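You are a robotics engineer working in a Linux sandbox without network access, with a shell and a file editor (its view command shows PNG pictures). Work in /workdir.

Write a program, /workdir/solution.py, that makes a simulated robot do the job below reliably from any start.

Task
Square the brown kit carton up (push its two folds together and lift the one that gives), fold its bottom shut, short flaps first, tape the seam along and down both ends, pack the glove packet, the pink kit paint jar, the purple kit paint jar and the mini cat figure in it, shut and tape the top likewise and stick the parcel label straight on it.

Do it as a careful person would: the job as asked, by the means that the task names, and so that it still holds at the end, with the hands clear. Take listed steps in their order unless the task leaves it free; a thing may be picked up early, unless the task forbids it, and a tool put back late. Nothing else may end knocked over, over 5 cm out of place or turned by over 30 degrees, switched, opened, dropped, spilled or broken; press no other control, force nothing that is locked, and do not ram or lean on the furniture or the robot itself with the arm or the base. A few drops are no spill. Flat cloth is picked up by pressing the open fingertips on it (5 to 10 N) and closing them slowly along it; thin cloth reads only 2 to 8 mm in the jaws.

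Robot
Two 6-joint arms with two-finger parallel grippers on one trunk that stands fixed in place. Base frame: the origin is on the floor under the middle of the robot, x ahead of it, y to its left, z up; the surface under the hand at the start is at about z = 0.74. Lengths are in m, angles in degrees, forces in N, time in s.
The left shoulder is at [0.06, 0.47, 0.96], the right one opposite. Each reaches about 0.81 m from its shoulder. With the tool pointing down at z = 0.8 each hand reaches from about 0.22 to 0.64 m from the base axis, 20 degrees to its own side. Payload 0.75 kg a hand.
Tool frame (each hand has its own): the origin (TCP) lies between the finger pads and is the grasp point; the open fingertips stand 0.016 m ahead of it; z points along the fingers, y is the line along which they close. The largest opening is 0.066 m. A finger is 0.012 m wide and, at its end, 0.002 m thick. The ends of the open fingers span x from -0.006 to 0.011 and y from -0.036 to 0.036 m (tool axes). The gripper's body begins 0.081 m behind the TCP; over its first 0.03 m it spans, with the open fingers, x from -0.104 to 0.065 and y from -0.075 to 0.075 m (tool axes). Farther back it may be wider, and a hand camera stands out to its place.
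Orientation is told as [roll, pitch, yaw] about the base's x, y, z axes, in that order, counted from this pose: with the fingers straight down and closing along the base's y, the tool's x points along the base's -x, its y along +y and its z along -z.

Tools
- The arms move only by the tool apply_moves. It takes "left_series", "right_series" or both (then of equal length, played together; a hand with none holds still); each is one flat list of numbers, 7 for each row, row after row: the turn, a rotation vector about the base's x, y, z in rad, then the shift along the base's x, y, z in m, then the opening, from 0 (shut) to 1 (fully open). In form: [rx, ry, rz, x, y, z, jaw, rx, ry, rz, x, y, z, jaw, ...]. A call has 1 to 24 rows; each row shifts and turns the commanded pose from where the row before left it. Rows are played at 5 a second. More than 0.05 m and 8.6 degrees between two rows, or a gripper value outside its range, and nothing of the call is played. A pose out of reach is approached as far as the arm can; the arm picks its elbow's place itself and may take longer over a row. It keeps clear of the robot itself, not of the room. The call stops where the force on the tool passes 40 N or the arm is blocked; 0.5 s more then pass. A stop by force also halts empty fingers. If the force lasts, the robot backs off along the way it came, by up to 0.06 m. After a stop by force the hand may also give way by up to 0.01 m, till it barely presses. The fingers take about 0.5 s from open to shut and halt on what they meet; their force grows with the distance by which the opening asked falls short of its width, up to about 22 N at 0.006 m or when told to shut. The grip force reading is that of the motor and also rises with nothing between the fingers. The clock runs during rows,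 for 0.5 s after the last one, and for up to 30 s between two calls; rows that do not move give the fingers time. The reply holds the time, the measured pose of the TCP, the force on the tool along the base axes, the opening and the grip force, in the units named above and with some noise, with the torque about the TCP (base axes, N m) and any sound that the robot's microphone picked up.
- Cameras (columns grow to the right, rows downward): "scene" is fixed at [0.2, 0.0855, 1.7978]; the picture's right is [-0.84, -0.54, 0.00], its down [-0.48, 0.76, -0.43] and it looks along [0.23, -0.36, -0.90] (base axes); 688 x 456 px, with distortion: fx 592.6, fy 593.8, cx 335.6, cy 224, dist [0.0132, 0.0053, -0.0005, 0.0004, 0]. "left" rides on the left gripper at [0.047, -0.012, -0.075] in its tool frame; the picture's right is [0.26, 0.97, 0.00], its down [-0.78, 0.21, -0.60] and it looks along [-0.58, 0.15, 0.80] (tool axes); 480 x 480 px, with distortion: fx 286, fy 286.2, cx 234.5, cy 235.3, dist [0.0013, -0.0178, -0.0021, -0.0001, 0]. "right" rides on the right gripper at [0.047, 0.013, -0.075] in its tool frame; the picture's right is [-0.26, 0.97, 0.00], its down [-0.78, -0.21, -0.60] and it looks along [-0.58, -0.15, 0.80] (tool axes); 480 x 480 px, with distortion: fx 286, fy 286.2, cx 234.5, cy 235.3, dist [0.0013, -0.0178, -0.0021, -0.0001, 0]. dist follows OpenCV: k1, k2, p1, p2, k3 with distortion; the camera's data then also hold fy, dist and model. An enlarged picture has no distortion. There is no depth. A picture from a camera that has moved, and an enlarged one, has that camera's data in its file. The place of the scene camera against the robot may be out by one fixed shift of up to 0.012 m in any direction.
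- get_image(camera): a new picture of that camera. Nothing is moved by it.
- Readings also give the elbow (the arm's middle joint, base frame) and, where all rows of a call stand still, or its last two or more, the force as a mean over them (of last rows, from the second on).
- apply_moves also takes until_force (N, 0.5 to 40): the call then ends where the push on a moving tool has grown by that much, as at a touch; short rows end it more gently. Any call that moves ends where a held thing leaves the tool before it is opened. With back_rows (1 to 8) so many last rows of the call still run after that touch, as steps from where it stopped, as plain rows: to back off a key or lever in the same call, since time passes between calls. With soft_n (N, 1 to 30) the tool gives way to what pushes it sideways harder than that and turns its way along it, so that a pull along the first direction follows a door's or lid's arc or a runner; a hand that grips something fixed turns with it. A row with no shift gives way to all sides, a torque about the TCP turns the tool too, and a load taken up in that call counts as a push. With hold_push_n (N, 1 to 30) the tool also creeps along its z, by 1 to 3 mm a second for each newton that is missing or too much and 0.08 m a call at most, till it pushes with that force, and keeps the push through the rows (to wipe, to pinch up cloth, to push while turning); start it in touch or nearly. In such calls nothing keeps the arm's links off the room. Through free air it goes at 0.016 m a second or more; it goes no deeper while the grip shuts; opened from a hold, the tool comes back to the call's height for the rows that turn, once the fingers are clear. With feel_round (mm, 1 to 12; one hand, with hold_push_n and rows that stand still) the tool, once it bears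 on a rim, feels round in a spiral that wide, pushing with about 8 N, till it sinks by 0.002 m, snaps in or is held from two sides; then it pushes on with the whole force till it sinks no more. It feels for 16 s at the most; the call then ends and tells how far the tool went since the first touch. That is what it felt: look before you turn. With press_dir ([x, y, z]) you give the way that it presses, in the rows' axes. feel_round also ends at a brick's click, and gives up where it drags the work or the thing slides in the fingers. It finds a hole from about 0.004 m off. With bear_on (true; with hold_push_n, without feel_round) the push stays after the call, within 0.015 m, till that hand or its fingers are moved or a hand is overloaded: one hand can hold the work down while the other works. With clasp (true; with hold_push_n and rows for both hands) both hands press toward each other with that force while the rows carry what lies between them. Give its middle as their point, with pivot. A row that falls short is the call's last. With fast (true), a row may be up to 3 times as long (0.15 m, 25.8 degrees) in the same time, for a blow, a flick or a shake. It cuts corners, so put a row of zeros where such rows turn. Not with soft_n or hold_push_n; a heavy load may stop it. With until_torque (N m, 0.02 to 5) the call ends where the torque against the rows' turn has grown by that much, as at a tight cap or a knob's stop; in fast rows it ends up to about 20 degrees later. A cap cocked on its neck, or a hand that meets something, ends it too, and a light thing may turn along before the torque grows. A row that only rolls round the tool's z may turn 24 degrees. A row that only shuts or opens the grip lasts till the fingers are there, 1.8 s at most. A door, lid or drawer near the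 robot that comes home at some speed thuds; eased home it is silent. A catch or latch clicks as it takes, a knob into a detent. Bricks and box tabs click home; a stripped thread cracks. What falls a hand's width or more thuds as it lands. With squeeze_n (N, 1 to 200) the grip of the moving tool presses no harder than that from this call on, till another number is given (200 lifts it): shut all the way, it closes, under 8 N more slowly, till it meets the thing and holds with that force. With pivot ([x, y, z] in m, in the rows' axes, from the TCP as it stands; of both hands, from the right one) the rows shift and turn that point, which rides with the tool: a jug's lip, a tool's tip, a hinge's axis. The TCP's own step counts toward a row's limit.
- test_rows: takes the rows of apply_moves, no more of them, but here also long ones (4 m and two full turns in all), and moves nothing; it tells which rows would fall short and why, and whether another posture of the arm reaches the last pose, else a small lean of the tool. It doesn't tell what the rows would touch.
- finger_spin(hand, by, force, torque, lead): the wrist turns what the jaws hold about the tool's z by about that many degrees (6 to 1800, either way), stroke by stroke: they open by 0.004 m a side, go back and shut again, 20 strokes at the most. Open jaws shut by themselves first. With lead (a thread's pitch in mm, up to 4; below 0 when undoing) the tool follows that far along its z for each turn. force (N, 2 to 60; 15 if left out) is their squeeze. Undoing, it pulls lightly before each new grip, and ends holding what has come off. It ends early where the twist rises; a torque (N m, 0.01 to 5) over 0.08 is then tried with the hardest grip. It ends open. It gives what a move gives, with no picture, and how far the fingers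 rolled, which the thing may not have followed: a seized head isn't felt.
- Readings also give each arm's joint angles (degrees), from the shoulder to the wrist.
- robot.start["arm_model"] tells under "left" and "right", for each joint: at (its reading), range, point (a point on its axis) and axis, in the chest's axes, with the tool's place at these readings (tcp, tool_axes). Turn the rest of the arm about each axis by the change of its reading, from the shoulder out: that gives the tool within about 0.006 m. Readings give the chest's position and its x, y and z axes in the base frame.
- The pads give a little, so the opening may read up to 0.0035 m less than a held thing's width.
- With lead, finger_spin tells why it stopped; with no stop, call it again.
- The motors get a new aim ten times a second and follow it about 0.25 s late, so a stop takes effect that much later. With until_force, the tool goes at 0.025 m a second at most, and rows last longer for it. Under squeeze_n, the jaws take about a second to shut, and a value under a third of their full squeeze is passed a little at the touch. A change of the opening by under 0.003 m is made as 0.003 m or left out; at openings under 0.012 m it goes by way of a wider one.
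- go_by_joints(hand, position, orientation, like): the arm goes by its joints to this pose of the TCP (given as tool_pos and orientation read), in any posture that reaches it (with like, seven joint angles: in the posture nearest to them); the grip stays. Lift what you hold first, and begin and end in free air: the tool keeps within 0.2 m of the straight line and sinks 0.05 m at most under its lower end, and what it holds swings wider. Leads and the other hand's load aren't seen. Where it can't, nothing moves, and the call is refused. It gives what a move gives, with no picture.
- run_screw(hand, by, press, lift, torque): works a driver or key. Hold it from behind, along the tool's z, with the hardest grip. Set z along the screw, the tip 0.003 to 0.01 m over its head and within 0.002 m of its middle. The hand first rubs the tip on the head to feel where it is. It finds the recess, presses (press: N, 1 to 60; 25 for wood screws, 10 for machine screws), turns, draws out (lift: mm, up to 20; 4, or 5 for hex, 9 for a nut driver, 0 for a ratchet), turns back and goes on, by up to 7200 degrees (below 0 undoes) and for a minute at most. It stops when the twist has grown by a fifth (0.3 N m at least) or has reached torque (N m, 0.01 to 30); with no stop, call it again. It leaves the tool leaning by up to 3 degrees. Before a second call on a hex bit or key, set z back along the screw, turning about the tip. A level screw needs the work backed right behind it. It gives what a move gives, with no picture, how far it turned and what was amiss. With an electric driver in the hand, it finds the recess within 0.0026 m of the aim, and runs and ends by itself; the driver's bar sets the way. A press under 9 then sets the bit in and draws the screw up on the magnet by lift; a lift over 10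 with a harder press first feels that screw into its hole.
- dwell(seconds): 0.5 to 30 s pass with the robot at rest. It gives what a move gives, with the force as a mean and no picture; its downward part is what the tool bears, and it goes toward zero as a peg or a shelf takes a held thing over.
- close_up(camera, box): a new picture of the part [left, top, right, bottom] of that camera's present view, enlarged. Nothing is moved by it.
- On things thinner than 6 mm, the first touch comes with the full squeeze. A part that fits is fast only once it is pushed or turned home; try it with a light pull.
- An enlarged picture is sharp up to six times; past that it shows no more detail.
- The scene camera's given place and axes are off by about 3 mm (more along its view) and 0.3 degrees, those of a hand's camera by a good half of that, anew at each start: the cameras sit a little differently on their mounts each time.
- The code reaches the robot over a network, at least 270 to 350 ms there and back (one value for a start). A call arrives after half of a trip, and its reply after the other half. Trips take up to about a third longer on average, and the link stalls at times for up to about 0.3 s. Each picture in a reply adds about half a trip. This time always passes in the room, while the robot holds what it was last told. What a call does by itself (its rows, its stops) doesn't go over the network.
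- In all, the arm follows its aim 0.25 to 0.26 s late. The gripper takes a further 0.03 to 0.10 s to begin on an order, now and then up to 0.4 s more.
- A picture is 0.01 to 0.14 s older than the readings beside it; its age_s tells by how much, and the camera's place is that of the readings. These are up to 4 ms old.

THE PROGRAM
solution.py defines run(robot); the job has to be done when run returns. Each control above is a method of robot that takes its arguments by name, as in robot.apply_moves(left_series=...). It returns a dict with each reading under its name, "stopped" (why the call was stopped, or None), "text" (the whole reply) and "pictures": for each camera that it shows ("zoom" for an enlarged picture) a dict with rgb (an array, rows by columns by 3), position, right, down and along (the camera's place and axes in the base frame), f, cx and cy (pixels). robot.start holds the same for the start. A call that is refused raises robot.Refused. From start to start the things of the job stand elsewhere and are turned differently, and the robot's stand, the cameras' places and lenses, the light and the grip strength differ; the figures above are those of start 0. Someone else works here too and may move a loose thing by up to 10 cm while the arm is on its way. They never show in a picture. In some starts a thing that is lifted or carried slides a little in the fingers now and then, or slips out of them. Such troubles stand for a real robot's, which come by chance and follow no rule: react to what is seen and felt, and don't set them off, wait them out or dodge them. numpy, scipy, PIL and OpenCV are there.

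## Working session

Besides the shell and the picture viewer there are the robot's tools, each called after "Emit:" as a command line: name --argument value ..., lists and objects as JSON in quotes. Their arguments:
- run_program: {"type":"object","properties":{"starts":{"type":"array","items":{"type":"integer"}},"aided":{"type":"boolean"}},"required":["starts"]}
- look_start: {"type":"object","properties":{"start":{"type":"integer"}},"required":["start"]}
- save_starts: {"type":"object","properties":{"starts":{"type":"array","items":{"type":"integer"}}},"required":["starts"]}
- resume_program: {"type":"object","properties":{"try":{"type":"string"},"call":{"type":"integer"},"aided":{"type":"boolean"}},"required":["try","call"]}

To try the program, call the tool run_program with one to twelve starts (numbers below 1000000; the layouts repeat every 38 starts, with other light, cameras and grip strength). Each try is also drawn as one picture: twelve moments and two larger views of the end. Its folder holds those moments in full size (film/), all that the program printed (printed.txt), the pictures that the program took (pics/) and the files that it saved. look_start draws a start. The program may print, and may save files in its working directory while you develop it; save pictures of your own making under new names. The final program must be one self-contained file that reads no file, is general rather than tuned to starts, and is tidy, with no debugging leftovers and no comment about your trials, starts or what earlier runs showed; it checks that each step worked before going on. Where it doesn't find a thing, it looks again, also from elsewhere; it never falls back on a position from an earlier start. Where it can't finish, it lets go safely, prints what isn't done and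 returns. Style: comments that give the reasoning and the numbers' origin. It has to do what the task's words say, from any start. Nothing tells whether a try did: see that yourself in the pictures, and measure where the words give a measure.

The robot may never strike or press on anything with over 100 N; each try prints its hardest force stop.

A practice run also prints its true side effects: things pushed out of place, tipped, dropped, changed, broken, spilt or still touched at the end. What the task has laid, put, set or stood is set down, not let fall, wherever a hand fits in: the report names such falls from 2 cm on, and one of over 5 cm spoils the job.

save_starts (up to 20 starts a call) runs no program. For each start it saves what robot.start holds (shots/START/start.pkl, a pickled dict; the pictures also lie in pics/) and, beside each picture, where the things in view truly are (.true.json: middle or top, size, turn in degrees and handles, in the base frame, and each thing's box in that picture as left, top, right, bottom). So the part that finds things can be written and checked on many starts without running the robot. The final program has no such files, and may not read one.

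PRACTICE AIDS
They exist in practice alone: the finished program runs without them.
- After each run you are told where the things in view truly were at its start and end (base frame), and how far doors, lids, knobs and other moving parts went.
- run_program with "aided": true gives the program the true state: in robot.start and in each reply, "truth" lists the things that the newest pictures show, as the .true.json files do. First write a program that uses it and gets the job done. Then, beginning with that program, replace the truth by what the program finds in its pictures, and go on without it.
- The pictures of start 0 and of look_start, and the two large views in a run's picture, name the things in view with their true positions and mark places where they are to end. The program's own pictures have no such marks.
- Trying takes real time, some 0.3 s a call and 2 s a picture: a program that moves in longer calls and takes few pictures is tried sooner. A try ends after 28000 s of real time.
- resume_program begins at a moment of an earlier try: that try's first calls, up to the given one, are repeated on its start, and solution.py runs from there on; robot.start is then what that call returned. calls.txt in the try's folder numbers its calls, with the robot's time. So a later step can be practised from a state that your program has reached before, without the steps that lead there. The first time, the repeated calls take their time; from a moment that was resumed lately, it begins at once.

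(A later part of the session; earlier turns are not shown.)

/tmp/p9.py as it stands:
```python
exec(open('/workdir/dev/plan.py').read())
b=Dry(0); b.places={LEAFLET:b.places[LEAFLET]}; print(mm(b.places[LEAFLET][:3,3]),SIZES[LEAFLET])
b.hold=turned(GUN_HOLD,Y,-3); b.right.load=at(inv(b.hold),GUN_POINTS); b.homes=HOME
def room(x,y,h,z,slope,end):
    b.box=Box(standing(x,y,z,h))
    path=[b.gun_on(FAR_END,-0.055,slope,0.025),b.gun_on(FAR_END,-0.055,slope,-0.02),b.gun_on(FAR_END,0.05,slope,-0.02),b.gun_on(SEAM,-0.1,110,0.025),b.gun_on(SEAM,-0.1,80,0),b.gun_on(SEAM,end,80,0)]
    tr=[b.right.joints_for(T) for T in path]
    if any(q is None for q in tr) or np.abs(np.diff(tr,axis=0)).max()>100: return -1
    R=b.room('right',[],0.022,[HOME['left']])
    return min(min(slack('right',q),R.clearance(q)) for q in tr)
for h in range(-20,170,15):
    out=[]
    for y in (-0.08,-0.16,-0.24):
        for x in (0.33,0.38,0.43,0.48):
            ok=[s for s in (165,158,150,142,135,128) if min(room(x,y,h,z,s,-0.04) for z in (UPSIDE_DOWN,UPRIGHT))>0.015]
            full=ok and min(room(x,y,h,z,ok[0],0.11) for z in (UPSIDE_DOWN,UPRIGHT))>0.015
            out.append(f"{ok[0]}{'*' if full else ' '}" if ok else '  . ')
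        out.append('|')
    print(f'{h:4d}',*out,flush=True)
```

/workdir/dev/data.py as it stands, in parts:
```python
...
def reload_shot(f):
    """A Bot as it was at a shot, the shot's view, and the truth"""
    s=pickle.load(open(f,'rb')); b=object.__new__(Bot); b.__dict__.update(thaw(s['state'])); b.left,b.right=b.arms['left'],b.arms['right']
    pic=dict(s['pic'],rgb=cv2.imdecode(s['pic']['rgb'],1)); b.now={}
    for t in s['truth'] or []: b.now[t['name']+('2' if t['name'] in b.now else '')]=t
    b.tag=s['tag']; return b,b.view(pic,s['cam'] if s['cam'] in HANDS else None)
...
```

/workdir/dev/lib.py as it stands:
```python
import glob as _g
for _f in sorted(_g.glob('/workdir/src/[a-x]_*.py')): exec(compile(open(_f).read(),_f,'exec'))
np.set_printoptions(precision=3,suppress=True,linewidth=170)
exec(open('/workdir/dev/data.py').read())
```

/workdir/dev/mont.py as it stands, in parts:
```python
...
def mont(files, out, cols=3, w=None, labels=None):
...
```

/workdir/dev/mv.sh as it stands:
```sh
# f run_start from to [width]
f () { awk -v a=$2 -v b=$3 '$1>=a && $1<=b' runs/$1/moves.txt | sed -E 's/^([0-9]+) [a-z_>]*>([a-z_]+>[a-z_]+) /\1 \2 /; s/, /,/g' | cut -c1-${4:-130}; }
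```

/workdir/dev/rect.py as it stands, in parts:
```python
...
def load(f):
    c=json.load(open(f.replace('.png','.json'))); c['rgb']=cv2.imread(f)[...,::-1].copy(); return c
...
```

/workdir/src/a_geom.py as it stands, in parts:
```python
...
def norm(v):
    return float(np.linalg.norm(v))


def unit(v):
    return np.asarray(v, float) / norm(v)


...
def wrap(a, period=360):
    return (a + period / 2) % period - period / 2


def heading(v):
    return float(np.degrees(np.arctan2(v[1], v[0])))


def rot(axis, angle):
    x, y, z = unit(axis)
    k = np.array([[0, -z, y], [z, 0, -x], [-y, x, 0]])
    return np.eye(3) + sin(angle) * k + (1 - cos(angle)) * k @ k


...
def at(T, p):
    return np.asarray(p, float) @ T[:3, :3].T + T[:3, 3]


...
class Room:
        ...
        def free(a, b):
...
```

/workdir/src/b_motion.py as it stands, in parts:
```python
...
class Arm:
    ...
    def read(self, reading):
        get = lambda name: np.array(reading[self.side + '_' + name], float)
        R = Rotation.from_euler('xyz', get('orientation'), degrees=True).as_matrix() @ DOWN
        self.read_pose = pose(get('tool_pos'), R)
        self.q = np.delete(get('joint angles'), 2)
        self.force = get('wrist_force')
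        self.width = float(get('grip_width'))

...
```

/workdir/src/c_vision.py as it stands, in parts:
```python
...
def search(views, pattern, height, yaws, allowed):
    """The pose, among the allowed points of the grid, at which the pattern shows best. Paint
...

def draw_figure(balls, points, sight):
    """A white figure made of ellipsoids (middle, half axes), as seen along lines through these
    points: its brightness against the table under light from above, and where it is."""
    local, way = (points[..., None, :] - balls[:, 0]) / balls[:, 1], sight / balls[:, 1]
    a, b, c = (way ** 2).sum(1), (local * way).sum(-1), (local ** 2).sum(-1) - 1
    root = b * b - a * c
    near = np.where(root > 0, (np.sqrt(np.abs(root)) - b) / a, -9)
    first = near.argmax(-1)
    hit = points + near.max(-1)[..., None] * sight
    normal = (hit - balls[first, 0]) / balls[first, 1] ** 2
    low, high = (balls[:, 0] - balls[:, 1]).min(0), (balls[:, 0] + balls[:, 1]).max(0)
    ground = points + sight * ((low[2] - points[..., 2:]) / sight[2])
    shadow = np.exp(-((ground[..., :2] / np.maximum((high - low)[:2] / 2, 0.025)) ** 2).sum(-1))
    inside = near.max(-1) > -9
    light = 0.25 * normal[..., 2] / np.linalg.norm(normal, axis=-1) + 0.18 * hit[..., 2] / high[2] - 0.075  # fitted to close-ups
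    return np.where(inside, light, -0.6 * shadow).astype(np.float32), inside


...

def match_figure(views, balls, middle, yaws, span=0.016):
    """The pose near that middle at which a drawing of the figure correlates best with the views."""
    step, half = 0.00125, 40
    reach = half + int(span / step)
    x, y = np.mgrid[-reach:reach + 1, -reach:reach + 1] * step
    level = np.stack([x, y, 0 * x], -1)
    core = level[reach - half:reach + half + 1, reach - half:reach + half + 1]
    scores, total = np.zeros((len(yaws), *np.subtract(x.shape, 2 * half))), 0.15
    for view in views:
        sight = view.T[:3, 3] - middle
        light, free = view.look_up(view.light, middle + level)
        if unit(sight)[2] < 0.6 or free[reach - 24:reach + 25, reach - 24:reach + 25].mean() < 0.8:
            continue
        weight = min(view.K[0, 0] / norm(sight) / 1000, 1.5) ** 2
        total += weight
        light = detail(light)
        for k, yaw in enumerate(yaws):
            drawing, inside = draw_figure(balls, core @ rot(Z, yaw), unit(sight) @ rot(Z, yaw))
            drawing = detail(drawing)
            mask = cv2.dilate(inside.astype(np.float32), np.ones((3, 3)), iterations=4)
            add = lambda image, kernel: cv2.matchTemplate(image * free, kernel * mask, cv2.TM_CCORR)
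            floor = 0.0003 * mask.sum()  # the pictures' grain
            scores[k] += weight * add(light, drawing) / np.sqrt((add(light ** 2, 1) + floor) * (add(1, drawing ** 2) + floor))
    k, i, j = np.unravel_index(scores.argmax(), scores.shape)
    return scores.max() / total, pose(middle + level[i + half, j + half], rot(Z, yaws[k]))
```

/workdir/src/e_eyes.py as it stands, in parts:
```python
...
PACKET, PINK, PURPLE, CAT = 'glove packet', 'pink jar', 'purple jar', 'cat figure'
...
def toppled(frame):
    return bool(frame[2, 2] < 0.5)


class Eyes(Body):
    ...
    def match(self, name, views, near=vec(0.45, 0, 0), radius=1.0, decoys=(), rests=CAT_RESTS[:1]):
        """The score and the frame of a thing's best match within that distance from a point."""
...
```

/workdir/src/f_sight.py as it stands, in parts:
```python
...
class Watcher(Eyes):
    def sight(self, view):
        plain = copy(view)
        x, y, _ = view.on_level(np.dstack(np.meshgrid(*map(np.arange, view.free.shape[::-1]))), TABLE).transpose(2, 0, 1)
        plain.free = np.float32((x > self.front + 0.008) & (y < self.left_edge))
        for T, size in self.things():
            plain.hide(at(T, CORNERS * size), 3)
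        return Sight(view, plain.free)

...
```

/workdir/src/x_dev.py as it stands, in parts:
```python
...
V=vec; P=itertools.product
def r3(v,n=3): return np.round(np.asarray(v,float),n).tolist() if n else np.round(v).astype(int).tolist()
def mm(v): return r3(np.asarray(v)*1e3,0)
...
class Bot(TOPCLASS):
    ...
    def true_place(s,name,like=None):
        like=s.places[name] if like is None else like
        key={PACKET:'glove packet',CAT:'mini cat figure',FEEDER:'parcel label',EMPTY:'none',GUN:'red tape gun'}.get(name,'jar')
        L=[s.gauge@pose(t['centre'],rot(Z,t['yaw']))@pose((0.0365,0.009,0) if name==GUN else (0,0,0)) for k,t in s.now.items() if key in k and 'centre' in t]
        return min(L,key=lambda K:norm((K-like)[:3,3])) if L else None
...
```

```bash
cd /workdir && cat src/b_motion.py
```

```text
# ---------------------------------------------------------------- moving
# A soft joint rests short of its command by its friction and sags under the arm's weight.
# Both are added to the command beforehand. The figures, in degrees, are fits of commanded
# against read joint angles; the sag's are per metre of lever of the elbow, wrist and TCP.

FRICTION = vec(0.2, 1.03, 0.48, 0.32, 0.26, 0.27)
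SAG = np.array([[0, 0, 0], [1.66, 0.88, 1.53], [0, 1.55, -0.48], [0, 0, 3.25], [0, 0, 0.9], [0, 0, 0]])
OPENING = 0.066
HOME = {'left': tool((0.28, 0.27, 1.03), -Z, rot(Z, -30) @ Y), 'right': tool((0.28, -0.42, 1.03), -Z, Y)}


class Arm:
    def __init__(self, side, reading):
        self.side = side
        self.zero = np.zeros(6)  # true minus read joint angles
        self.base = np.eye(4)  # takes the shoulder from its nominal place to its true one
        self.bias = np.zeros(6)  # tracking error that friction and sag don't explain
        self.way = np.zeros(6)  # the way each joint last moved, -1 to 1
        self.jaw = 1.0
        self.load = np.zeros((0, 3))  # points on what the hand holds, in the tool's frame
        self.lost = False  # whether the robot's own aim is known only roughly
        self.read(reading)
        self.restart()

    def read(self, reading):
        get = lambda name: np.array(reading[self.side + '_' + name], float)
        R = Rotation.from_euler('xyz', get('orientation'), degrees=True).as_matrix() @ DOWN
        self.read_pose = pose(get('tool_pos'), R)
        self.q = np.delete(get('joint angles'), 2)
        self.force = get('wrist_force')
        self.width = float(get('grip_width'))

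    def restart(self):
        """Takes the robot's own aim to lie where the tool is."""
        self.sent, self.aim = self.read_pose, self.q

    def true_pose(self, q):
        return self.base @ fk(self.side, q + self.zero)

    @property
    def tcp(self):
        return self.true_pose(self.q)

    @property
    def goal(self):
        return self.true_pose(self.aim)

    @property
    def lag(self):
        """How far the tool is held off its goal."""
        return self.tcp[:3, 3] - self.goal[:3, 3]

    @property
    def stiffness(self):
        """In N/m, for a push from below; the shoulder gives most, at about 150 N m/rad."""
        return 150 / norm((self.goal[:3, 3] - SHOULDER[self.side])[:2]) ** 2

    def joints_for(self, T, give=1e-6):
        q = ik(self.side, inv(self.base) @ T, give)
        return None if q is None else q - self.zero

    def sag(self, q):
        T, elbow, wrist, axes = links(self.side, q)
        pivots = np.array([SHOULDER[self.side]] * 2 + [elbow] + [wrist] * 3)
        levers = [-np.cross(axes, p - pivots)[:, 2] for p in (elbow, wrist, T[:3, 3])]
        return (SAG * np.transpose(levers)).sum(1)

    def command(self, q):
        """The pose to ask for so that the joints go on from their last aim to q."""
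        self.way = np.clip(self.way + (q - self.aim) / 0.15, -1, 1)
        self.aim = q
        return fk(self.side, q + FRICTION * self.way - self.sag(q) - self.bias)


class Body:
    regaining = False

    def __init__(self, robot):
        self.robot = robot
        self.heard = []
        self.arms = {side: Arm(side, robot.start) for side in HANDS}
        self.left, self.right = self.arms['left'], self.arms['right']

    def call(self, name, **arguments):
        reply = getattr(self.robot, name)(**arguments)
        self.heard += re.findall('rip|snap|thud', ' '.join(re.findall('heard:.*', reply['text'])))
        if 'left_tool_pos' in reply:
            for arm in self.arms.values():
                arm.read(reply)
        return reply

    def play(self, tracks, jaws=None, rest=0, **options):
        """Plays lists of joint angles, one row each, and tells whether they ran to their end."""
        for side, jaw in (jaws or {}).items():
            self.arms[side].jaw = float(np.clip(jaw / OPENING, 0, 1))
        arms = [self.arms[side] for side in HANDS if side in tracks or side in (jaws or {})]
        count = max([len(track) for track in tracks.values()] + [1])
        rows = []
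        for i in range(count):
            poses = [arm.command(tracks[arm.side][i]) if arm.side in tracks else arm.sent for arm in arms]
            steps = [np.r_[turn_between(arm.sent, T), T[:3, 3] - arm.sent[:3, 3]] for arm, T in zip(arms, poses)]
            parts = int(max(max(norm(s[:3]) / 0.148, norm(s[3:]) / 0.049) for s in steps)) + 1
            rows += [[s / parts for s in steps]] * parts
            for arm, T in zip(arms, poses):
                arm.sent = T
        rows += [[np.zeros(6)] * len(arms)] * rest
        for first in range(0, len(rows), 24):
            series = {arm.side + '_series': [float(a) for row in rows[first:first + 24] for a in (*row[k], arm.jaw)]
                      for k, arm in enumerate(arms)}
            reply = self.call('apply_moves', **series, **options)
            if reply['stopped'] or 'out of reach' in reply['text']:
                self.regain(arms, reply['stopped'] or '')
                return False
        return True

    def regain(self, moved, why):
        """A call that ends early puts the aims of both arms where the tools are, and a free tool
        then sags below that. The arm that was at rest gets its old aim back."""
        aims = {arm.side: [arm.aim] for arm in self.arms.values() if arm not in moved}
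        for arm in self.arms.values():
            arm.restart()
            arm.lost = True
            if arm.side + ' hand' not in why or 'held thing' in why:
                arm.sent = arm.command(arm.q)
        if aims and not self.regaining:
            self.regaining = True
            self.play(aims)
            self.regaining = False

    def move(self, paths, speed=0.15, turn=35, **options):
        """Moves the tools in step along straight lines through the poses of their paths."""
        paths = {side: [path] if isinstance(path, np.ndarray) else path for side, path in paths.items()}
        last = {side: self.arms[side].goal for side in paths}
        tracks = {side: [self.arms[side].aim] for side in paths}
        for poses in zip(*paths.values()):
            ends = dict(zip(paths, poses))
            seconds = max(max(norm(T[:3, 3] - last[side][:3, 3]) / speed,
                              np.degrees(norm(turn_between(last[side], T))) / turn) for side, T in ends.items())
            count = max(1, int(np.ceil(5 * seconds - 0.01)))
            for side, T in ends.items():
                for i in range(count):
                    q = self.arms[side].joints_for(between(last[side], T, (i + 1) / count), 0.01)
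                    if q is None or np.abs(q - tracks[side][-1]).max() > 60:
                        raise Trouble(f'the {side} hand cannot reach {np.round(T[:3, 3], 2)}')
                    tracks[side].append(q)
            last = ends
        return self.play({side: track[1:] for side, track in tracks.items()}, **options)

    def swing(self, side, stations, **options):
        """Moves by straight lines in joint space."""
        track = [self.arms[side].aim]
        self.arms[side].bias = np.zeros(6)  # it holds for one posture only
        for q in stations:
            way = [fk(side, p) for p in np.linspace(track[-1], q, 9)]
            length = max(norm(B[:3, 3] - A[:3, 3]) / 0.042 for A, B in zip(way, way[1:]))
            turn = max(norm(turn_between(A, B)) / 0.135 for A, B in zip(way, way[1:]))
            count = int(max(8 * length, 8 * turn, np.abs(q - track[-1]).max() / 10)) + 1
            track += list(np.linspace(track[-1], q, count + 1)[1:])
        return self.play({side: track[1:]}, **options)

    def room(self, side, boxes, width=None, beside=None):
        arm = self.arms[side]
        return Room(arm, self.arms[OTHER[side]], boxes, arm.width if width is None else width, beside)

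    def travel(self, side, T, boxes, width=None):
        """Takes a hand through free air to T, round these boxes, and sets its opening on the way."""
        arm = self.arms[side]
        goal = arm.joints_for(T, 0.005)
        if goal is None:
            raise Trouble(f'the {side} hand cannot reach {np.round(T[:3, 3], 2)}')
        if width is not None and width < arm.width - 0.01:
            self.grip(side, width)
            if not width and arm.width > 0.0015 and self.grip(side, 0, rest=4) and arm.width > 0.0015:
                raise Trouble(f'the {side} hand has shut on something')
        stations = self.room(side, boxes, width).route(arm.aim, goal)
        return self.swing(side, stations, jaws=None if width is None else {side: width})

    def rate(self, side, paths, boxes, width=0.0, beside=None, enough=0.03):
        """The room and reach left by the best of these paths, each a list of poses, and its index.
        The arm must also be able to aim 35 mm below the last pose, as it does to press."""
        arm, room = self.arms[side], self.room(side, boxes, width, beside)
        ranked = []
        for index, path in enumerate(paths):
            track = [arm.joints_for(T) for T in path + [shifted(path[-1], -0.035 * Z)]]
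            if all(q is not None for q in track) and np.abs(np.diff(track, axis=0)).max() < 90:
                del track[-1]
                reach = min(slack(side, q + arm.zero) for q in track)
                # Among paths with equal room, those that are easily reached come first.
                bonus = 0.1 * min(reach, 0.06) - 2e-5 * np.abs(track[0] - arm.aim).sum()
                ranked.append((min(reach, enough), bonus, index, track))
        best, choice = -1, (-1, None)
        for score, bonus, index, track in sorted(ranked, key=lambda r: -r[0] - r[1]):
            for q in track[::-1]:
                if score + bonus > best:
                    score = min(score, room.clearance(q))
            if score + bonus > best:
                best, choice = score + bonus, (score, index)
        return choice

    def best(self, side, make, options, boxes, width=0.0, beside=None, steps=()):
        """The option for which make gives the path with the most room. Where that is under 15 mm,
        the option's numbers are then varied by these steps for as long as it helps."""
        room, way = -1, None
        for _ in range(8):
            options = list(options)
            more, index = self.rate(side, [make(*option) for option in options], boxes, width, beside)
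            if more < room + 0.0003:
                break
            room, way = more, options[index]
            options = [np.add(way, change) for change in product(*[{-step, 0, step} for step in steps]) if steps and room < 0.015]
        if room < 0:
            raise Trouble(f'the {side} hand has no room')
        return way

    def prefer(self, side, make, groups, *setting):
        """The best option from the first of these groups that leaves 8 mm, or else the most room."""
        groups = [list(group) for group in groups]
        group = max(groups, key=lambda group: self.rate(side, [make(*option) for option in group], *setting, enough=0.008)[0])
        return self.best(side, make, group, *setting)

    def jump(self, side, q):
        """Goes by the robot's own planner, if that agrees; it also makes the aim known exactly."""
        arm = self.arms[side]
        before = arm.aim
        T = arm.command(q)
        angles = Rotation.from_matrix(T[:3, :3] @ DOWN).as_euler('xyz', degrees=True)
        try:
            self.call('go_by_joints', hand=side, position=T[:3, 3].tolist(), orientation=angles.tolist(),
                      like=np.insert(q, 2, 0).tolist())
        except self.robot.Refused:
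            arm.aim = before
            return False
        arm.sent, arm.lost = T, False
        return True

    def settle(self, *sides, within=0.002, tries=3):
        """Takes out what is left of the tracking error. The tools have to be free of contact."""
        for _ in range(tries):
            arms = [self.arms[side] for side in sides]
            arms = [arm for arm in arms if norm(arm.lag) > within or norm(turn_between(arm.tcp, arm.goal)) > 0.02]
            if not arms:
                return
            for arm in arms:
                error = arm.q - arm.aim
                off = np.abs(error) > 0.12
                arm.bias = np.clip(arm.bias + off * error * np.where(error * arm.way < 0, 1, 0.7), -4, 4)
                arm.way = np.where(off, -np.sign(error), arm.way)
            self.play({arm.side: [arm.aim] for arm in arms})

    def trace(self, paths, most=None, speed=0.05, give_up=np.inf):
        """Follows paths under a light load: each step adds what the tool fell short by in the
        one before, up to about 10 N, so that the force stays small where something is in the way."""
        extra = {side: np.zeros(3) for side in paths}
        for poses in zip(*paths.values()):
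            free = self.move({side: shifted(T, extra[side]) for side, T in zip(paths, poses)}, speed=speed)
            if not free or max(norm(self.arms[side].lag) for side in paths) > give_up:
                return False
            for side, T in zip(paths, poses):
                extra[side] = extra[side] + 0.8 * (T[:3, 3] - self.arms[side].tcp[:3, 3])
                extra[side] *= min(1, (most or np.clip(10 / self.arms[side].stiffness, 0.012, 0.025)) / max(norm(extra[side]), 1e-9))
        return True

    def grip(self, side, width, **options):
        return self.play({}, jaws={side: width}, **options)

    def shift(self, side, by, **options):
        return self.move({side: shifted(self.arms[side].goal, by)}, **options)

    def back_off(self, *sides, by=0.04, astride=False):
        """Goes up and back, which needs less reach than straight up, or else as the joints allow.
        Fingers that are astride something stay in its plane."""
        def end(arm):
            T = arm.goal
            up, back = Z - astride * T[2, 1] * T[:3, 1], -T[:3, 2]
            ends = [shifted(T, length * unit(way)) for length in (by, 0.7 * by, 0.4 * by) for way in (up + back, back, up)]
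            return next((end for end in ends if arm.joints_for(end, 0.005) is not None), T)

        self.move({side: end(self.arms[side]) for side in sides}, speed=0.1)

    def lower(self, sides, force=3.5, most=0.045):
        """Goes down in small steps until each hand bears with about that force. Gives the least
        height that was reached; after a stop the robot may have backed off from there."""
        arms = [self.arms[side] for side in sides]
        wanted = {arm: arm.lag[2] + max(force / arm.stiffness, 0.002) for arm in arms}
        floor, least = {arm: arm.goal[2, 3] - most for arm in arms}, arms[0].tcp[2, 3]
        while arms:
            steps = {arm: np.clip(wanted[arm] - arm.lag[2] + 0.0005, 0.002, 0.012) for arm in arms}
            free = self.move({arm.side: shifted(arm.goal, -steps[arm] * Z) for arm in arms}, speed=0.04)
            least = min(least, arms[0].tcp[2, 3])
            arms = [arm for arm in arms if free and arm.lag[2] < wanted[arm] and arm.goal[2, 3] > floor[arm]]
        return least
```

```bash
cd /workdir && diff old/src_b117/g_fold.py src/g_fold.py; cat > /tmp/q4.py <<'E'
import re,glob,numpy as np
for d in sorted(glob.glob('/workdir/runs/11[678]_start*')):
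    L=open(d+'/moves.txt').read().split('\n'); out=[]; cur=None
    for l in L:
        if 'fold_long>pinch' in l: cur=[0,None,'']; out.append(cur)
        if 'fold_long>bend>trace' in l and cur is not None:
            m=re.search(r'L\[(.*?)\]w([\d.]+)',l); 
            if float(m[2])>1.5:
                cur[0]=max(cur[0],round(np.linalg.norm(eval(m[1])))); t=re.search(r'tilt(\d+)',l)
                if cur[1] is None: cur[1]=int(t[1]) if t else 0
    print(d[14:],[(c[0],c[1]) for c in out])
E
python3 /tmp/q4.py
```

```text
177c177
<         elif not self.trace({**paths, holder: [self.arms[holder].tcp] * len(stroke)}, give_up=0.022):
---
>         elif not self.trace({**paths, holder: [self.arms[holder].tcp] * len(stroke)}, give_up=0.03):
212a213,218
>             # A flap that hangs outward is pushed upward at first, which tips the carton unless
>             # the crease of the other one bears against that.
>             angle = self.box.flaps['left']
>             brace = [self.box.hinge('left', angle + more) @ inv(self.box.hinge('left', angle)) @ self.left.goal for more in (0, 10, 20, 30)]
>             if angle < -35 and self.rate('left', [brace], self.things(), beside=strokes['right'])[0] > 0.003:
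>                 self.move({'left': brace}, speed=0.05, turn=20)
116_start10 [(23, 0), (7, 0)]
116_start17 [(21, 0), (77, 0)]
116_start19 [(21, 0), (7, 0)]
116_start22 [(20, 0), (8, 0)]
116_start23 []Traceback (most recent call last):
  File "/tmp/q4.py", line 3, in <module>
    L=open(d+'/moves.txt').read().split('\n'); out=[]; cur=None
      ~~~~^^^^^^^^^^^^^^^^
FileNotFoundError: [Errno 2] No such file or directory: '/workdir/runs/116_start25/moves.txt'
```

```bash
cd /workdir && sed -i "s#11\[678\]_start#11[78]_start#" /tmp/q4.py && python3 /tmp/q4.py; . dev/mv.sh; f 118_start29 300 320 150; f 118_start20 220 250 150 | grep fold_long -A12 | head -24
```

```text
117_start0 [(18, 0), (8, 0)]
117_start17 [(22, 0), (15, 0), (37, 0), (9, 0)]
117_start2 [(20, 0), (10, 0)]
117_start23 [(23, 0), (11, 0), (8, 0)]
117_start25 [(22, 0), (28, 8), (18, 8), (10, 0)]
117_start3 [(21, 0), (7, 0)]
117_start30 []
117_start36 [(21, 0), (9, 0)]
117_start4 [(19, 0), (7, 0)]
117_start6 [(22, 0), (11, 0), (33, 0), (8, 0)]
117_start7 [(18, 0), (7, 0)]
117_start8 [(22, 0), (8, 0)]
118_start11 [(21, 0), (15, 0)]
118_start12 [(22, 0), (16, 0)]
118_start13 [(24, 0), (18, 0)]
118_start14 [(22, 0)]
118_start15 [(26, 0), (12, 0)]
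118_start18 [(32, 8), (31, 5), (22, 7), (10, 0)]
118_start20 [(22, 0), (8, 0)]
118_start21 [(30, 6), (8, 0)]
118_start24 [(20, 0), (9, 0)]
118_start29 [(35, 9), (30, 7), (26, 6), (11, 0)]
118_start30 []
118_start9 [(23, 0), (14, 0)]
300 place_box>drag L[-2,3,0]w40.3 R[-2,1,-2]w2.2 [357,-113,917] h125.3 sk2.6 n92 f94 l-1 r-1
302 let_go>back_off L[-2,3,0]w40.3 R[0,-1,-1]w40.3 [357,-113,917] h125.4 sk2.6 n92 f94 l-1 r-1
309 fold_long>pinch L[-3,1,-1]w40.3 R[-2,-2,-2]w40.3 [357,-113,917] h125.5 sk2.6 n92 f94 l-1 r-1
314 bend>trace L[0,0,0]w2.2 R[-1,1,-1]w0.0 [350,-120,928] h125.5 tilt9 sk1.6 n92 f92 l-2 r-1
315 bend>trace L[5,4,0]w2.2 R[-5,0,-1]w0.0 [355,-116,928] h125.5 tilt10 sk1.6 n92 f92 l0 r5
316 bend>trace L[14,11,-2]w2.6 R[-6,1,0]w0.0 [364,-110,927] h126.1 tilt11 sk2.0 n92 f92 l3 r12
317 bend>trace L[27,21,-5]w2.6 R[-9,0,1]w0.0 [368,-107,925] h126.3 tilt10 sk2.1 n92 f92 l4 r24
319 let_go>back_off L[3,4,-9]w40.0 R[-4,-1,-3]w0.0 [376,-87,936] h132.5 tilt15 sk-1.4 n92 f92 l3 r14
223 fold_long>pinch L[0,0,1]w40.5 R[-1,-1,1]w40.5 [359,-111,917] h125.6 sk1.8 n88 f92 l-1 r-1
230 bend>trace L[0,-1,0]w2.5 R[0,0,0]w0.0 [358,-112,917] h125.6 sk2.0 n88 f92 l-0 r-1
231 bend>trace L[3,1,-1]w2.5 R[-2,2,1]w0.0 [361,-109,917] h125.9 sk2.6 n88 f92 l1 r7
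232 bend>trace L[8,5,-1]w2.5 R[-2,2,2]w0.0 [365,-106,917] h126.1 sk2.4 n88 f92 l2 r14
233 bend>trace L[14,9,-1]w2.5 R[-4,1,3]w0.0 [367,-105,917] h126.2 sk2.3 n88 f92 l2 r24
234 bend>trace L[17,13,-1]w2.7 R[-3,2,3]w0.0 [365,-106,917] h126.8 sk2.6 n89 f92 l3 r44
235 bend>trace L[18,13,-2]w2.7 R[-3,2,4]w0.0 [363,-108,917] h126.9 sk2.6 n89 f92 l3 r60
236 bend>trace L[15,10,0]w2.7 R[-2,2,5]w0.0 [358,-113,917] h126.7 sk2.6 n89 f92 l2 r75
237 bend>trace L[10,6,-1]w2.5 R[0,3,6]w0.0 [354,-115,917] h126.4 sk2.5 n90 f92 l2 r88
238 bend>trace L[5,2,-1]w2.5 R[1,3,5]w0.0 [354,-116,917] h126.4 sk2.3 n90 f92 l1 r90
239 fold_long>lower L[6,4,-2]w2.5 R[2,4,11]w0.0 [355,-114,917] h126.4 sk2.3 n90 f92 l1 r90
240 fold_long>lower L[7,4,-1]w2.5 R[3,5,13]w0.0 [356,-114,917] h126.4 sk2.3 n90 f92 l1 r90
242 let_go>back_off L[1,2,-5]w40.5 R[3,5,13]w0.0 [356,-114,917] h126.5 sk2.3 n90 f92 l1 r90
245 bend>trace L[-2,0,-2]w0.0 R[3,4,13]w0.0 [356,-114,917] h126.5 sk2.3 n90 f92 l1 r90
246 bend>trace L[5,4,-3]w0.0 R[4,5,13]w0.0 [356,-114,917] h126.5 sk2.3 n90 f92 l5 r90
247 bend>trace L[13,8,2]w0.0 R[4,5,13]w0.0 [356,-114,917] h126.5 sk2.3 n90 f92 l13 r90
248 bend>trace L[12,5,5]w0.0 R[3,4,13]w0.0 [355,-114,917] h126.4 sk2.3 n90 f92 l34 r90
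249 bend>trace L[12,4,9]w0.0 R[3,4,13]w0.0 [356,-114,917] h126.4 sk2.3 n90 f92 l47 r90
250 bend>trace L[9,2,10]w0.0 R[3,4,13]w0.0 [356,-114,917] h126.4 sk2.3 n90 f92 l63 r90
```

```bash
cd /workdir && grep -B2 -A1 'AGAIN cat' runs/118_start{9,11,12,15,29}/log.txt | cut -c1-150; grep -c 'check cat' runs/117*/log.txt; cat > /tmp/q5.py <<'E'
exec(open('/workdir/dev/lib.py').read())
ims=[]
for run,n in (('118_start12',628),('118_start9',661),('118_start11',750),('118_start29',748),('118_start15',773)):
    fs=[f for f in sorted(glob.glob(f'/workdir/runs/{run}/shot_*.pkl')) if n-22<int(f[-8:-4])<=n]
    for f in fs:
        b,v=reload_shot(f)
        if b.tag.endswith('check_place'):
            old=b.places[CAT]; sc,fr=b.match(CAT,[v],old[:3,3],0.02); K=b.true_place(CAT)
            print(run,f[-8:-4],b.tag[-30:],round(sc,2),mm(fr[:3,3]),heading(fr[:3,0]),'true',K is not None and (mm(K[:3,3]),heading(K[:3,0])),'sight',r3(unit(v.T[:3,3]-old[:3,3]),2))
            ims.append(v.rgb*(0.5+0.5*v.free[...,None]))
mont(ims,3,420)
E
python3 /tmp/q5.py
```

```text
runs/118_start9/log.txt-585 fill [399,-120] h175.5 sk-2.6 n1 f-0 l-60 r-60 r~-66
runs/118_start9/log.txt-599 place_box [316,-36] h90.5 sk-2.5 n0 f1 l-60 r-59
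runs/118_start9/log.txt:661 AGAIN cat figure [314, 342, 778] [2, -1, -5]
runs/118_start9/log.txt-661 check cat  None [2, -1, -5]
--
runs/118_start11/log.txt-flat [365, -86, 740] h-88.2 a2.0 gauge [-3, -3, 0] 0.2 edges 0.224 0.416 labe[-1, 0, -1] tape[-1, 3, 0] pink[0, -1] purp[0, 0
runs/118_start11/log.txt:65 AGAIN cat figure [277, -2, 778] [1, 0, -5]
runs/118_start11/log.txt-65 check cat  None [1, 0, -5]
--
runs/118_start11/log.txt-620 fill [401,-122] h176.5 sk-2.5 n0 f-0 l-62 r-58
runs/118_start11/log.txt-638 place_box [317,-38] h88.8 sk-2.5 n-2 f1 l-62 r-58
runs/118_start11/log.txt:750 AGAIN cat figure [450, 377, 778] [-1, 0, 5]
runs/118_start11/log.txt-750 check cat  None [-1, 0, 5]
--
runs/118_start12/log.txt-542 fill [392,-110] h176.4 sk-2.6 n1 f-1 l-61 r-59
runs/118_start12/log.txt-556 place_box [324,-35] h89.1 sk-2.6 n1 f0 l-61 r-59 f~8
runs/118_start12/log.txt:628 AGAIN cat figure [580, 375, 778] [0, -4, -10]
runs/118_start12/log.txt-628 check cat  None [0, -4, -10]
--
runs/118_start15/log.txt-93 carry left pink False [484, 378, 765] lean 44
runs/118_start15/log.txt-122 !!  row 11 (left ): the held thing left the tool make_room>clear_table>carry>travel
runs/118_start15/log.txt:140 AGAIN cat figure [464, 329, 756] [2, -6, -9]
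runs/118_start15/log.txt-140 carry left cat  False [448, 378, 778] lean 0
--
runs/118_start15/log.txt-653 fill [387,-112] h174.1 sk-2.6 n-1 f1 l-59 r-59
runs/118_start15/log.txt-668 place_box [328,-35] h90.2 sk-2.6 n-2 f1 l-59 r-59
runs/118_start15/log.txt:773 AGAIN cat figure [375, 362, 778] [7, -3, -2]
runs/118_start15/log.txt-773 carry left cat  False [328, -32, 781] lean 8
--
runs/118_start29/log.txt-659 fill [380,-136] h-175.3 sk-2.1 n0 f-0 l-59 r-59
runs/118_start29/log.txt-674 place_box [316,-36] h89.2 sk-2.1 n-1 f2 l-59 r-59
runs/118_start29/log.txt:748 AGAIN cat figure [326, 423, 778] [1, -4, -4]
runs/118_start29/log.txt-748 check cat  None [1, -4, -4]
runs/117_start0/log.txt:0
runs/117_start17/log.txt:0
runs/117_start2/log.txt:0
runs/117_start23/log.txt:0
runs/117_start25/log.txt:0
runs/117_start3/log.txt:0
runs/117_start30/log.txt:0
runs/117_start36/log.txt:0
runs/117_start4/log.txt:1
runs/117_start6/log.txt:0
runs/117_start7/log.txt:0
runs/117_start8/log.txt:2
118_start12 0617 ll>pack>carry>pick>check_place 0.26 [578, 365, 778] 29.999999999999996 true ([580, 379, 778], -140.0030502792524) sight [0.2, 0.28, 0.94]
118_start9 0650 ll>pack>carry>pick>check_place 0.25 [320, 342, 778] 59.99999999999999 true ([312, 342, 778], 49.74430348057542) sight [0.1, 0.33, 0.94]
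118_start29 0737 ll>pack>carry>pick>check_place 0.24 [329, 425, 778] -105.00000000000001 true ([325, 428, 778], -116.15693244603308) sight [0.1, 0.31, 0.94]
118_start15 0756 ll>pack>carry>pick>check_place 0.31 [372, 398, 778] -30.00000000000003 true ([361, 367, 778], -27.949506104970965) sight [-0.32, 0.1, 0.94]
```

View /workdir/v/a.png

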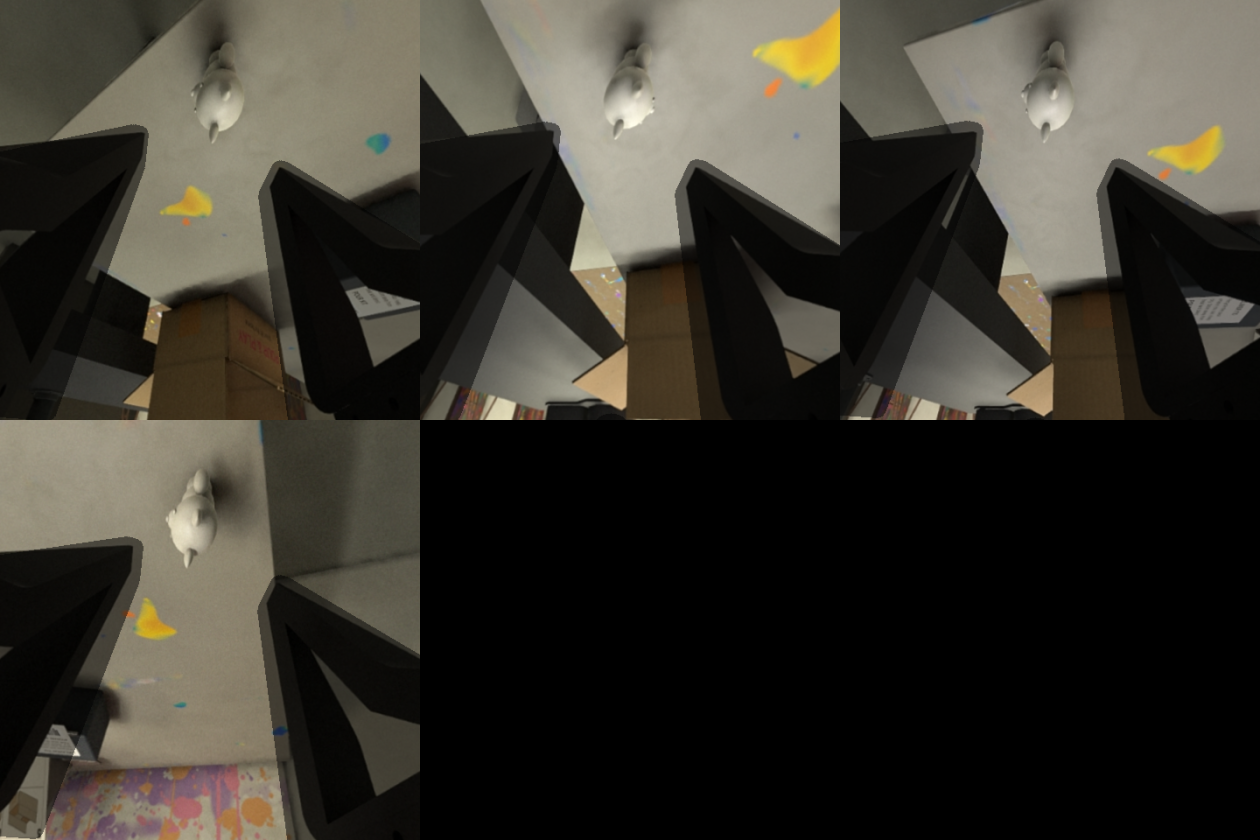

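```bash
cd /workdir && cat > /tmp/q6.py <<'E'
exec(open('/workdir/dev/lib.py').read())
from multiprocessing import Pool
old_draw,old_match=draw_figure,match_figure
src=open('/workdir/src/c_vision.py').read(); src=src[src.index('def draw_figure'):]
src=src.replace("def draw_figure(balls, points, sight):","def draw_figure(balls, points, eye):")
src=src.replace("    local, way = (points[..., None, :] - balls[:, 0]) / balls[:, 1], sight / balls[:, 1]\n    a, b, c = (way ** 2).sum(1),","    sight = eye - points\n    local, way = (points[..., None, :] - balls[:, 0]) / balls[:, 1], sight[..., None, :] / balls[:, 1]\n    a, b, c = (way ** 2).sum(-1),")
src=src.replace("/ sight[2])\n    shadow","/ eye[2])\n    shadow").replace("unit(sight) @ rot(Z, yaw))","sight @ rot(Z, yaw))")
G=dict(globals()); exec(src,G); new_match=G['match_figure']
def one(f):
    global match_figure
    s=pickle.load(open(f,'rb'))
    if not s['tag'].endswith('pick>check_place') or not any('cat' in t['name'] for t in s['truth'] or []): return
    b,v=reload_shot(f)
    if CAT not in b.places: return
    old=b.places[CAT]; K=b.true_place(CAT)
    if norm((old-b.arms[v.side].tcp)[:2,3])>0.06 or min((norm((P_-b.arms[v.side].tcp)[:2,3]),n) for n,P_ in b.places.items())[1]!=CAT or toppled(old): return
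    out=[]
    for match_figure in (old_match,new_match):
        sc,fr=b.match(CAT,[v],old[:3,3],0.02); d=(fr-K)[:3,3]@K[:3,:3]
        out+=[sc,d[0]*1e3,d[1]*1e3,wrap(heading(fr[:3,0])-heading(K[:3,0]),180)]
    return f[14:-4].replace('/shot',''),out
with Pool(2) as p: R=[r for r in p.map(one,sorted(glob.glob('/workdir/runs/11[678]*/shot_*.pkl')),20) if r]
A=np.array([r[1] for r in R]); print(len(A)); print('median',np.median(np.abs(A),0)); print('p90',np.percentile(np.abs(A),90,0)); print('low',np.percentile(A[:,[0,4]],[5,15,30],0).T)
for n,o in R:
    if min(o[0],o[4])<0.28 or max(np.abs(o[1:3]+o[5:7]))>9: print(n,np.round(o,2))
pickle.dump([n for n,o in R],open('/tmp/catshots.pkl','wb')); open('/tmp/newdraw.py','w').write(src)
E
OMP_NUM_THREADS=1 python3 /tmp/q6.py
```

```text
81
median [0.414 2.528 2.096 5.    0.45  1.961 2.013 5.003]
p90 [ 0.545  6.645 11.803 13.923  0.593 12.652 12.888 37.332]
low [[0.242 0.272 0.311]
 [0.238 0.267 0.334]]
116_start26_0602 [  0.23  -8.94 -11.8  -19.3    0.23 -25.29  16.4  -19.3 ]
116_start27_0745 [  0.42  -2.25   5.16   7.66   0.4  -12.17   6.44 -52.34]
116_start30_0108 [  0.27   6.92   5.96 -83.18   0.37   2.07   1.82   6.82]
116_start33_0705 [  0.23  16.88  -4.74 -65.69   0.24  12.65   3.22  84.31]
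116_start36_0693 [ 0.31  3.56 13.95 13.92  0.27 -6.15 18.59 73.92]
116_start36_0710 [  0.3    5.25  13.46  13.92   0.28  -8.71  12.89 -31.08]
116_start36_0720 [  0.31   4.16  12.86  -1.08   0.26  -8.71  12.89 -31.08]
116_start36_0731 [  0.3    5.25  13.46  13.92   0.27  -8.71  12.89 -31.08]
116_start36_0743 [  0.29   4.16  12.86  13.92   0.28  -8.71  12.89 -31.08]
117_start4_0647 [  0.25   3.13  -9.09   2.88   0.29  13.88  -9.59 -42.12]
117_start8_0095 [ 0.   -3.11  0.57  8.41  0.   -3.11  0.57  8.41]
117_start8_0103 [ 0.   -3.29  0.04  8.41  0.   -3.29  0.04  8.41]
117_start8_0662 [ 0.26 -3.91  4.06 -5.59  0.25  0.3   5.65 -5.59]
117_start8_0676 [ 0.3  -4.35  3.45 -5.59  0.27 -0.14  5.04 -5.59]
118_start11_0053 [  0.26   0.29 -13.91 -50.17   0.24  -8.26 -19.24  39.83]
118_start11_0697 [  0.27  -1.58   3.35 -10.17   0.25 -12.69   0.29  49.83]
118_start11_0755 [  0.27 -12.65   3.31  19.83   0.27 -10.99   3.91  19.83]
118_start12_0617 [  0.26  10.39   8.76 -10.     0.27 -13.61   9.32  20.  ]
118_start15_0116 [  0.29  -1.72  -3.42   2.95   0.3  -13.39 -28.22   2.95]
118_start15_0756 [ 0.31 -4.79 32.02 -2.05  0.31  4.27  4.28 12.95]
118_start21_0679 [ 0.28 -5.54  1.95  7.33  0.27 -9.97  1.09 37.33]
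118_start29_0737 [  0.24   0.78   4.91  11.16   0.25  19.71  -5.29 -48.84]
118_start30_0098 [  0.24  19.62 -76.95  63.83   0.27  18.2  -36.96 -56.17]
118_start9_0650 [ 0.25  4.88 -6.18 10.26  0.24 16.4  -6.25 10.26]
```

```bash
cd /workdir && cat runs/118_start30/log.txt | cut -c1-220; . dev/mv.sh; f 118_start30 60 110 110; grep -n -i 'sound\|thud' runs/118_start30/log.txt | head
```

```text
flat [472, -191, 740] h-104.4 a2.0 gauge [2, 3, 0] 0.2 edges 0.228 0.368 labe[1, -1, 0] tape? pink[0, 0] purp[2, -2] glov[1, -1, 0] cat [0, -1, 1]
35 ROOM (0.19, 0)
109 AGAIN cat figure [339, 49, 756] [1, -1, 4]
109 check cat  None [1, -1, 4]
109 carry left cat  False [532, 330, 778] lean 0
TROUBLE make_room Trouble('the table cannot be cleared for the carton') make_room>clear_table 
60 pick>descend L[-2,-1,1]w66.0 R[-2,-1,1]w66.0 [472,-191,740] h-104.4 a2.0
63 pick>shift L[-1,1,-11]w46.8 R[-2,-1,1]w66.0 [472,-191,740] h-104.4 a2.0
66 carry>descend L[1,2,1]w46.1 R[-3,-1,1]w66.0 [472,-191,740] h-104.4 a2.0
69 clear_table>carry L[3,-4,4]w46.1 R[-3,-1,1]w66.0 [472,-191,740] h-104.4 a2.0
71 release>shift L[3,-3,2]w57.1 R[-3,-1,1]w66.0 [472,-191,740] h-104.4 a2.0
73 release>shift L[0,-2,0]w66.0 R[-3,-1,1]w66.0 [472,-191,740] h-104.4 a2.0
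79 carry>pick L[1,-2,4]w66.0 R[-1,-2,3]w56.0 [472,-191,740] h-104.4 a2.0
82 pick>descend L[0,-3,4]w66.0 R[1,0,1]w56.0 [472,-191,740] h-104.4 a2.0
84 pick>shift L[1,-3,6]w66.0 R[-1,-1,-8]w31.3 [472,-191,740] h-104.4 a2.0
87 carry>descend L[1,-3,6]w66.0 R[-1,-3,-1]w31.3 [472,-191,740] h-104.3 a2.0
90 clear_table>carry L[1,-3,7]w66.0 R[0,-1,0]w31.3 [472,-191,740] h-104.3 a2.0
92 release>shift L[1,-3,7]w66.0 R[0,-1,-5]w42.3 [472,-191,740] h-104.3 a2.0
94 release>shift L[1,-3,8]w66.0 R[-2,1,-5]w51.3 [472,-191,745] h-104.0 tilt3 a2.0
```

View /workdir/runs/118_start30/film.png

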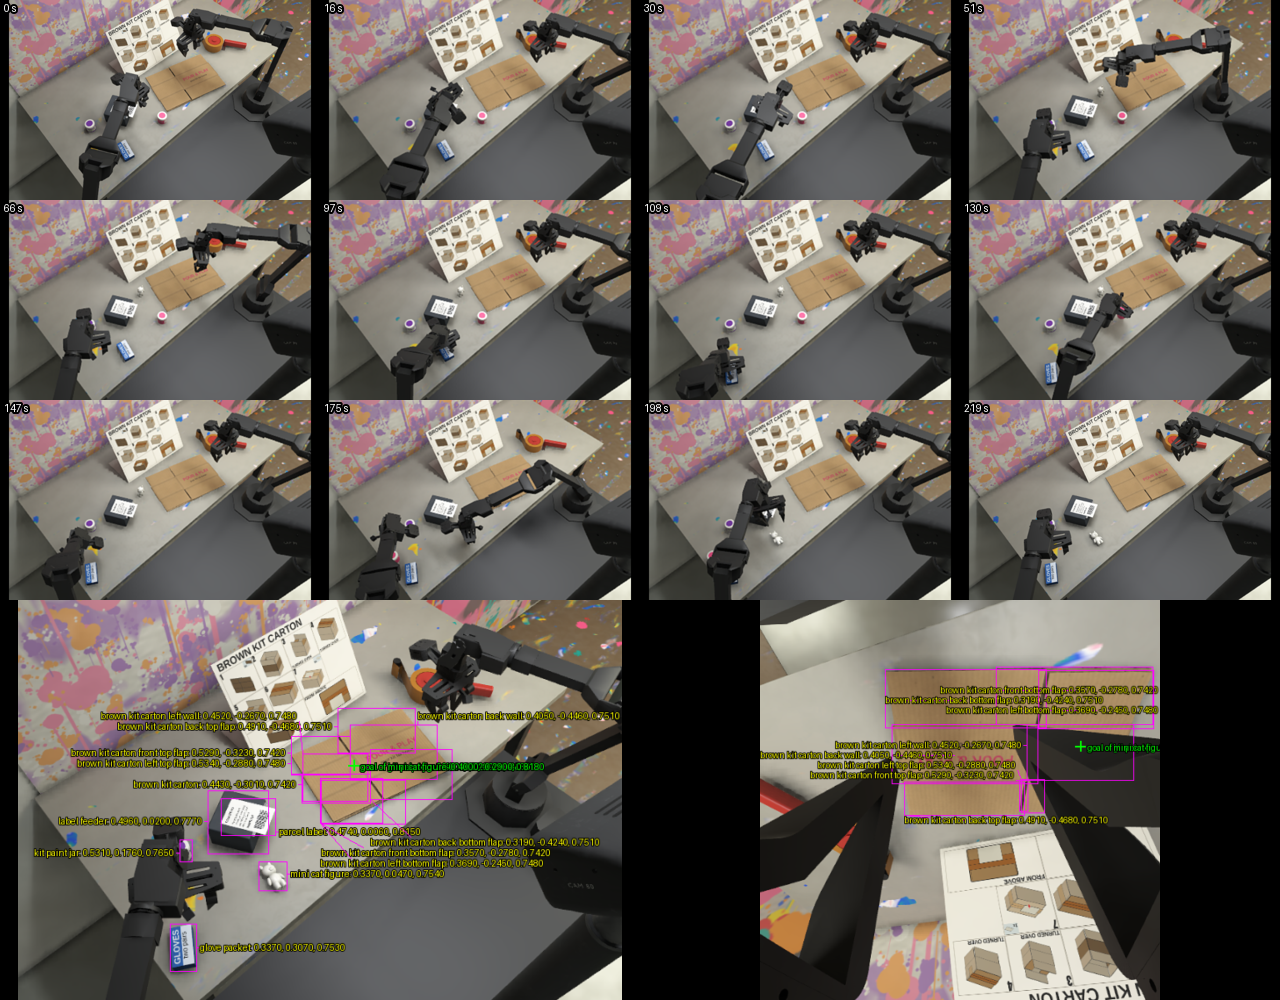

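```bash
cd /workdir && cat dev/p9.py; cat > /tmp/q7.py <<'E'
exec(open('/workdir/dev/lib.py').read())
for n in sorted(glob.glob('/workdir/runs/118_start30/shot_*.pkl'))[-14:]:
    b,v=reload_shot(n); t=b.now.get('mini cat figure'); print(n[-8:-4],b.tag[-40:],CAT in b.places and mm(b.places[CAT][:3,3]),t and (mm(at(b.gauge,V(*t['centre']))),t['yaw'],t['tilt']))
E
python3 /tmp/q7.py
```

```text
exec(open('/workdir/dev/plan.py').read())
def f(b):
    out=[]
    b.make_room(); b.box=Box(standing(0.325,-0.035,UPRIGHT,90)); b.box.flaps.update(left=-50,right=-50); b.notes.clear()
    for n in (PINK,PURPLE,PACKET): b.places.pop(n)
    for x,y in ((0.554,0.405),(0.45,0.3),(0.35,0.22),(0.5,0.2),(0.3,0.35)):
        r=''
        for yaw in range(0,360,30):
            b.places[CAT]=standing(x,y,TABLE+0.0155,yaw)@pose(R=CAT_RESTS[1])
            p=b.plan_parking('left',CAT); r+='-' if p is None else str(round(np.degrees(np.arccos(-p[1][2,2]))/10-0.5))
        out.append(r)
    return ' '.join(out)
each(f)
0028 survey>look_everywhere>look_round False ([515, -133, 778], -91.0, 0)
0031 survey>look_everywhere>look_round False ([515, -133, 778], -91.0, 0)
0033 survey>look_everywhere>look_round False ([515, -133, 778], -91.0, 0)
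0035 survey [517, -131, 778] ([515, -133, 778], -91.0, 0)
0038 _room>clear_table>carry>pick>check_place [517, -131, 778] ([517, -130, 778], -91.0, 0)
0055 _room>clear_table>carry>pick>check_place [517, -131, 778] ([517, -130, 778], -91.0, 0)
0078 _room>clear_table>carry>pick>check_place [517, -131, 778] ([517, -130, 778], -91.0, 0)
0098 _room>clear_table>carry>pick>check_place [280, 20, 778] ([338, 49, 754], -94.0, 87)
0100 >pick>check_place>find_again>look_closer [280, 20, 778] ([338, 49, 754], -94.0, 87)
0102 _place>find_again>look_closer>look_round [280, 20, 778] ([338, 49, 754], -94.0, 87)
0104 _place>find_again>look_closer>look_round [280, 20, 778] ([338, 49, 754], -94.0, 87)
0106 _place>find_again>look_closer>look_round [280, 20, 778] ([338, 49, 754], -94.0, 87)
0108 _place>find_again>look_closer>look_round [280, 20, 778] ([338, 49, 754], -94.0, 87)
0110  [339, 49, 756] ([338, 49, 754], -94.0, 87)
```

```bash
cd /workdir && cat > /tmp/q8.py <<'E'
exec(open('/workdir/dev/lib.py').read())
ims=[]
for n in sorted(glob.glob('/workdir/runs/118_start15/shot_*.pkl')):
    if 1094<int(n[-8:-4])<1120 or int(n[-8:-4])>1240:
        b,v=reload_shot(n); t=b.now.get('red tape gun'); print(n[-8:-4],b.tag[-40:],t and (mm(at(b.gauge,V(*t['centre']))),t['yaw'],t['tilt'],t['size'],mm(at(b.gauge,t['handles'][0]))))
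        if len(ims)<6: ims.append(v.rgb)
mont(ims,3,420)
E
python3 /tmp/q8.py
```

```text
1095 d>insist>take_gun>find_again>look_closer ([578, -568, 786], 56.0, 90, [0.307, 0.125, 0.058], [528, -644, 758])
1097 ke_gun>find_again>look_closer>look_round ([578, -568, 786], 56.0, 90, [0.307, 0.125, 0.058], [528, -644, 758])
1099 ke_gun>find_again>look_closer>look_round ([578, -568, 786], 56.0, 90, [0.307, 0.125, 0.058], [528, -644, 758])
1101 ke_gun>find_again>look_closer>look_round ([578, -568, 786], 56.0, 90, [0.307, 0.125, 0.058], [528, -644, 758])
1103 ke_gun>find_again>look_closer>look_round ([578, -568, 786], 56.0, 90, [0.307, 0.125, 0.058], [528, -644, 758])
1109 eal>tape_end>insist>take_gun>check_place ([578, -568, 786], 56.0, 90, [0.307, 0.125, 0.058], [528, -644, 758])
1118 eal>tape_end>insist>take_gun>check_place ([577, -561, 786], 55.0, 90, [0.307, 0.125, 0.058], [525, -635, 758])
1248 eal>tape_end>insist>take_gun>check_place ([564, -483, 786], 69.0, 90, [0.307, 0.125, 0.058], [533, -568, 758])
1261 seal>tape_end>insist ([557, -479, 786], 75.0, 90, [0.307, 0.125, 0.058], [535, -566, 758])
1262  ([557, -479, 786], 75.0, 90, [0.307, 0.125, 0.058], [535, -566, 758])
```

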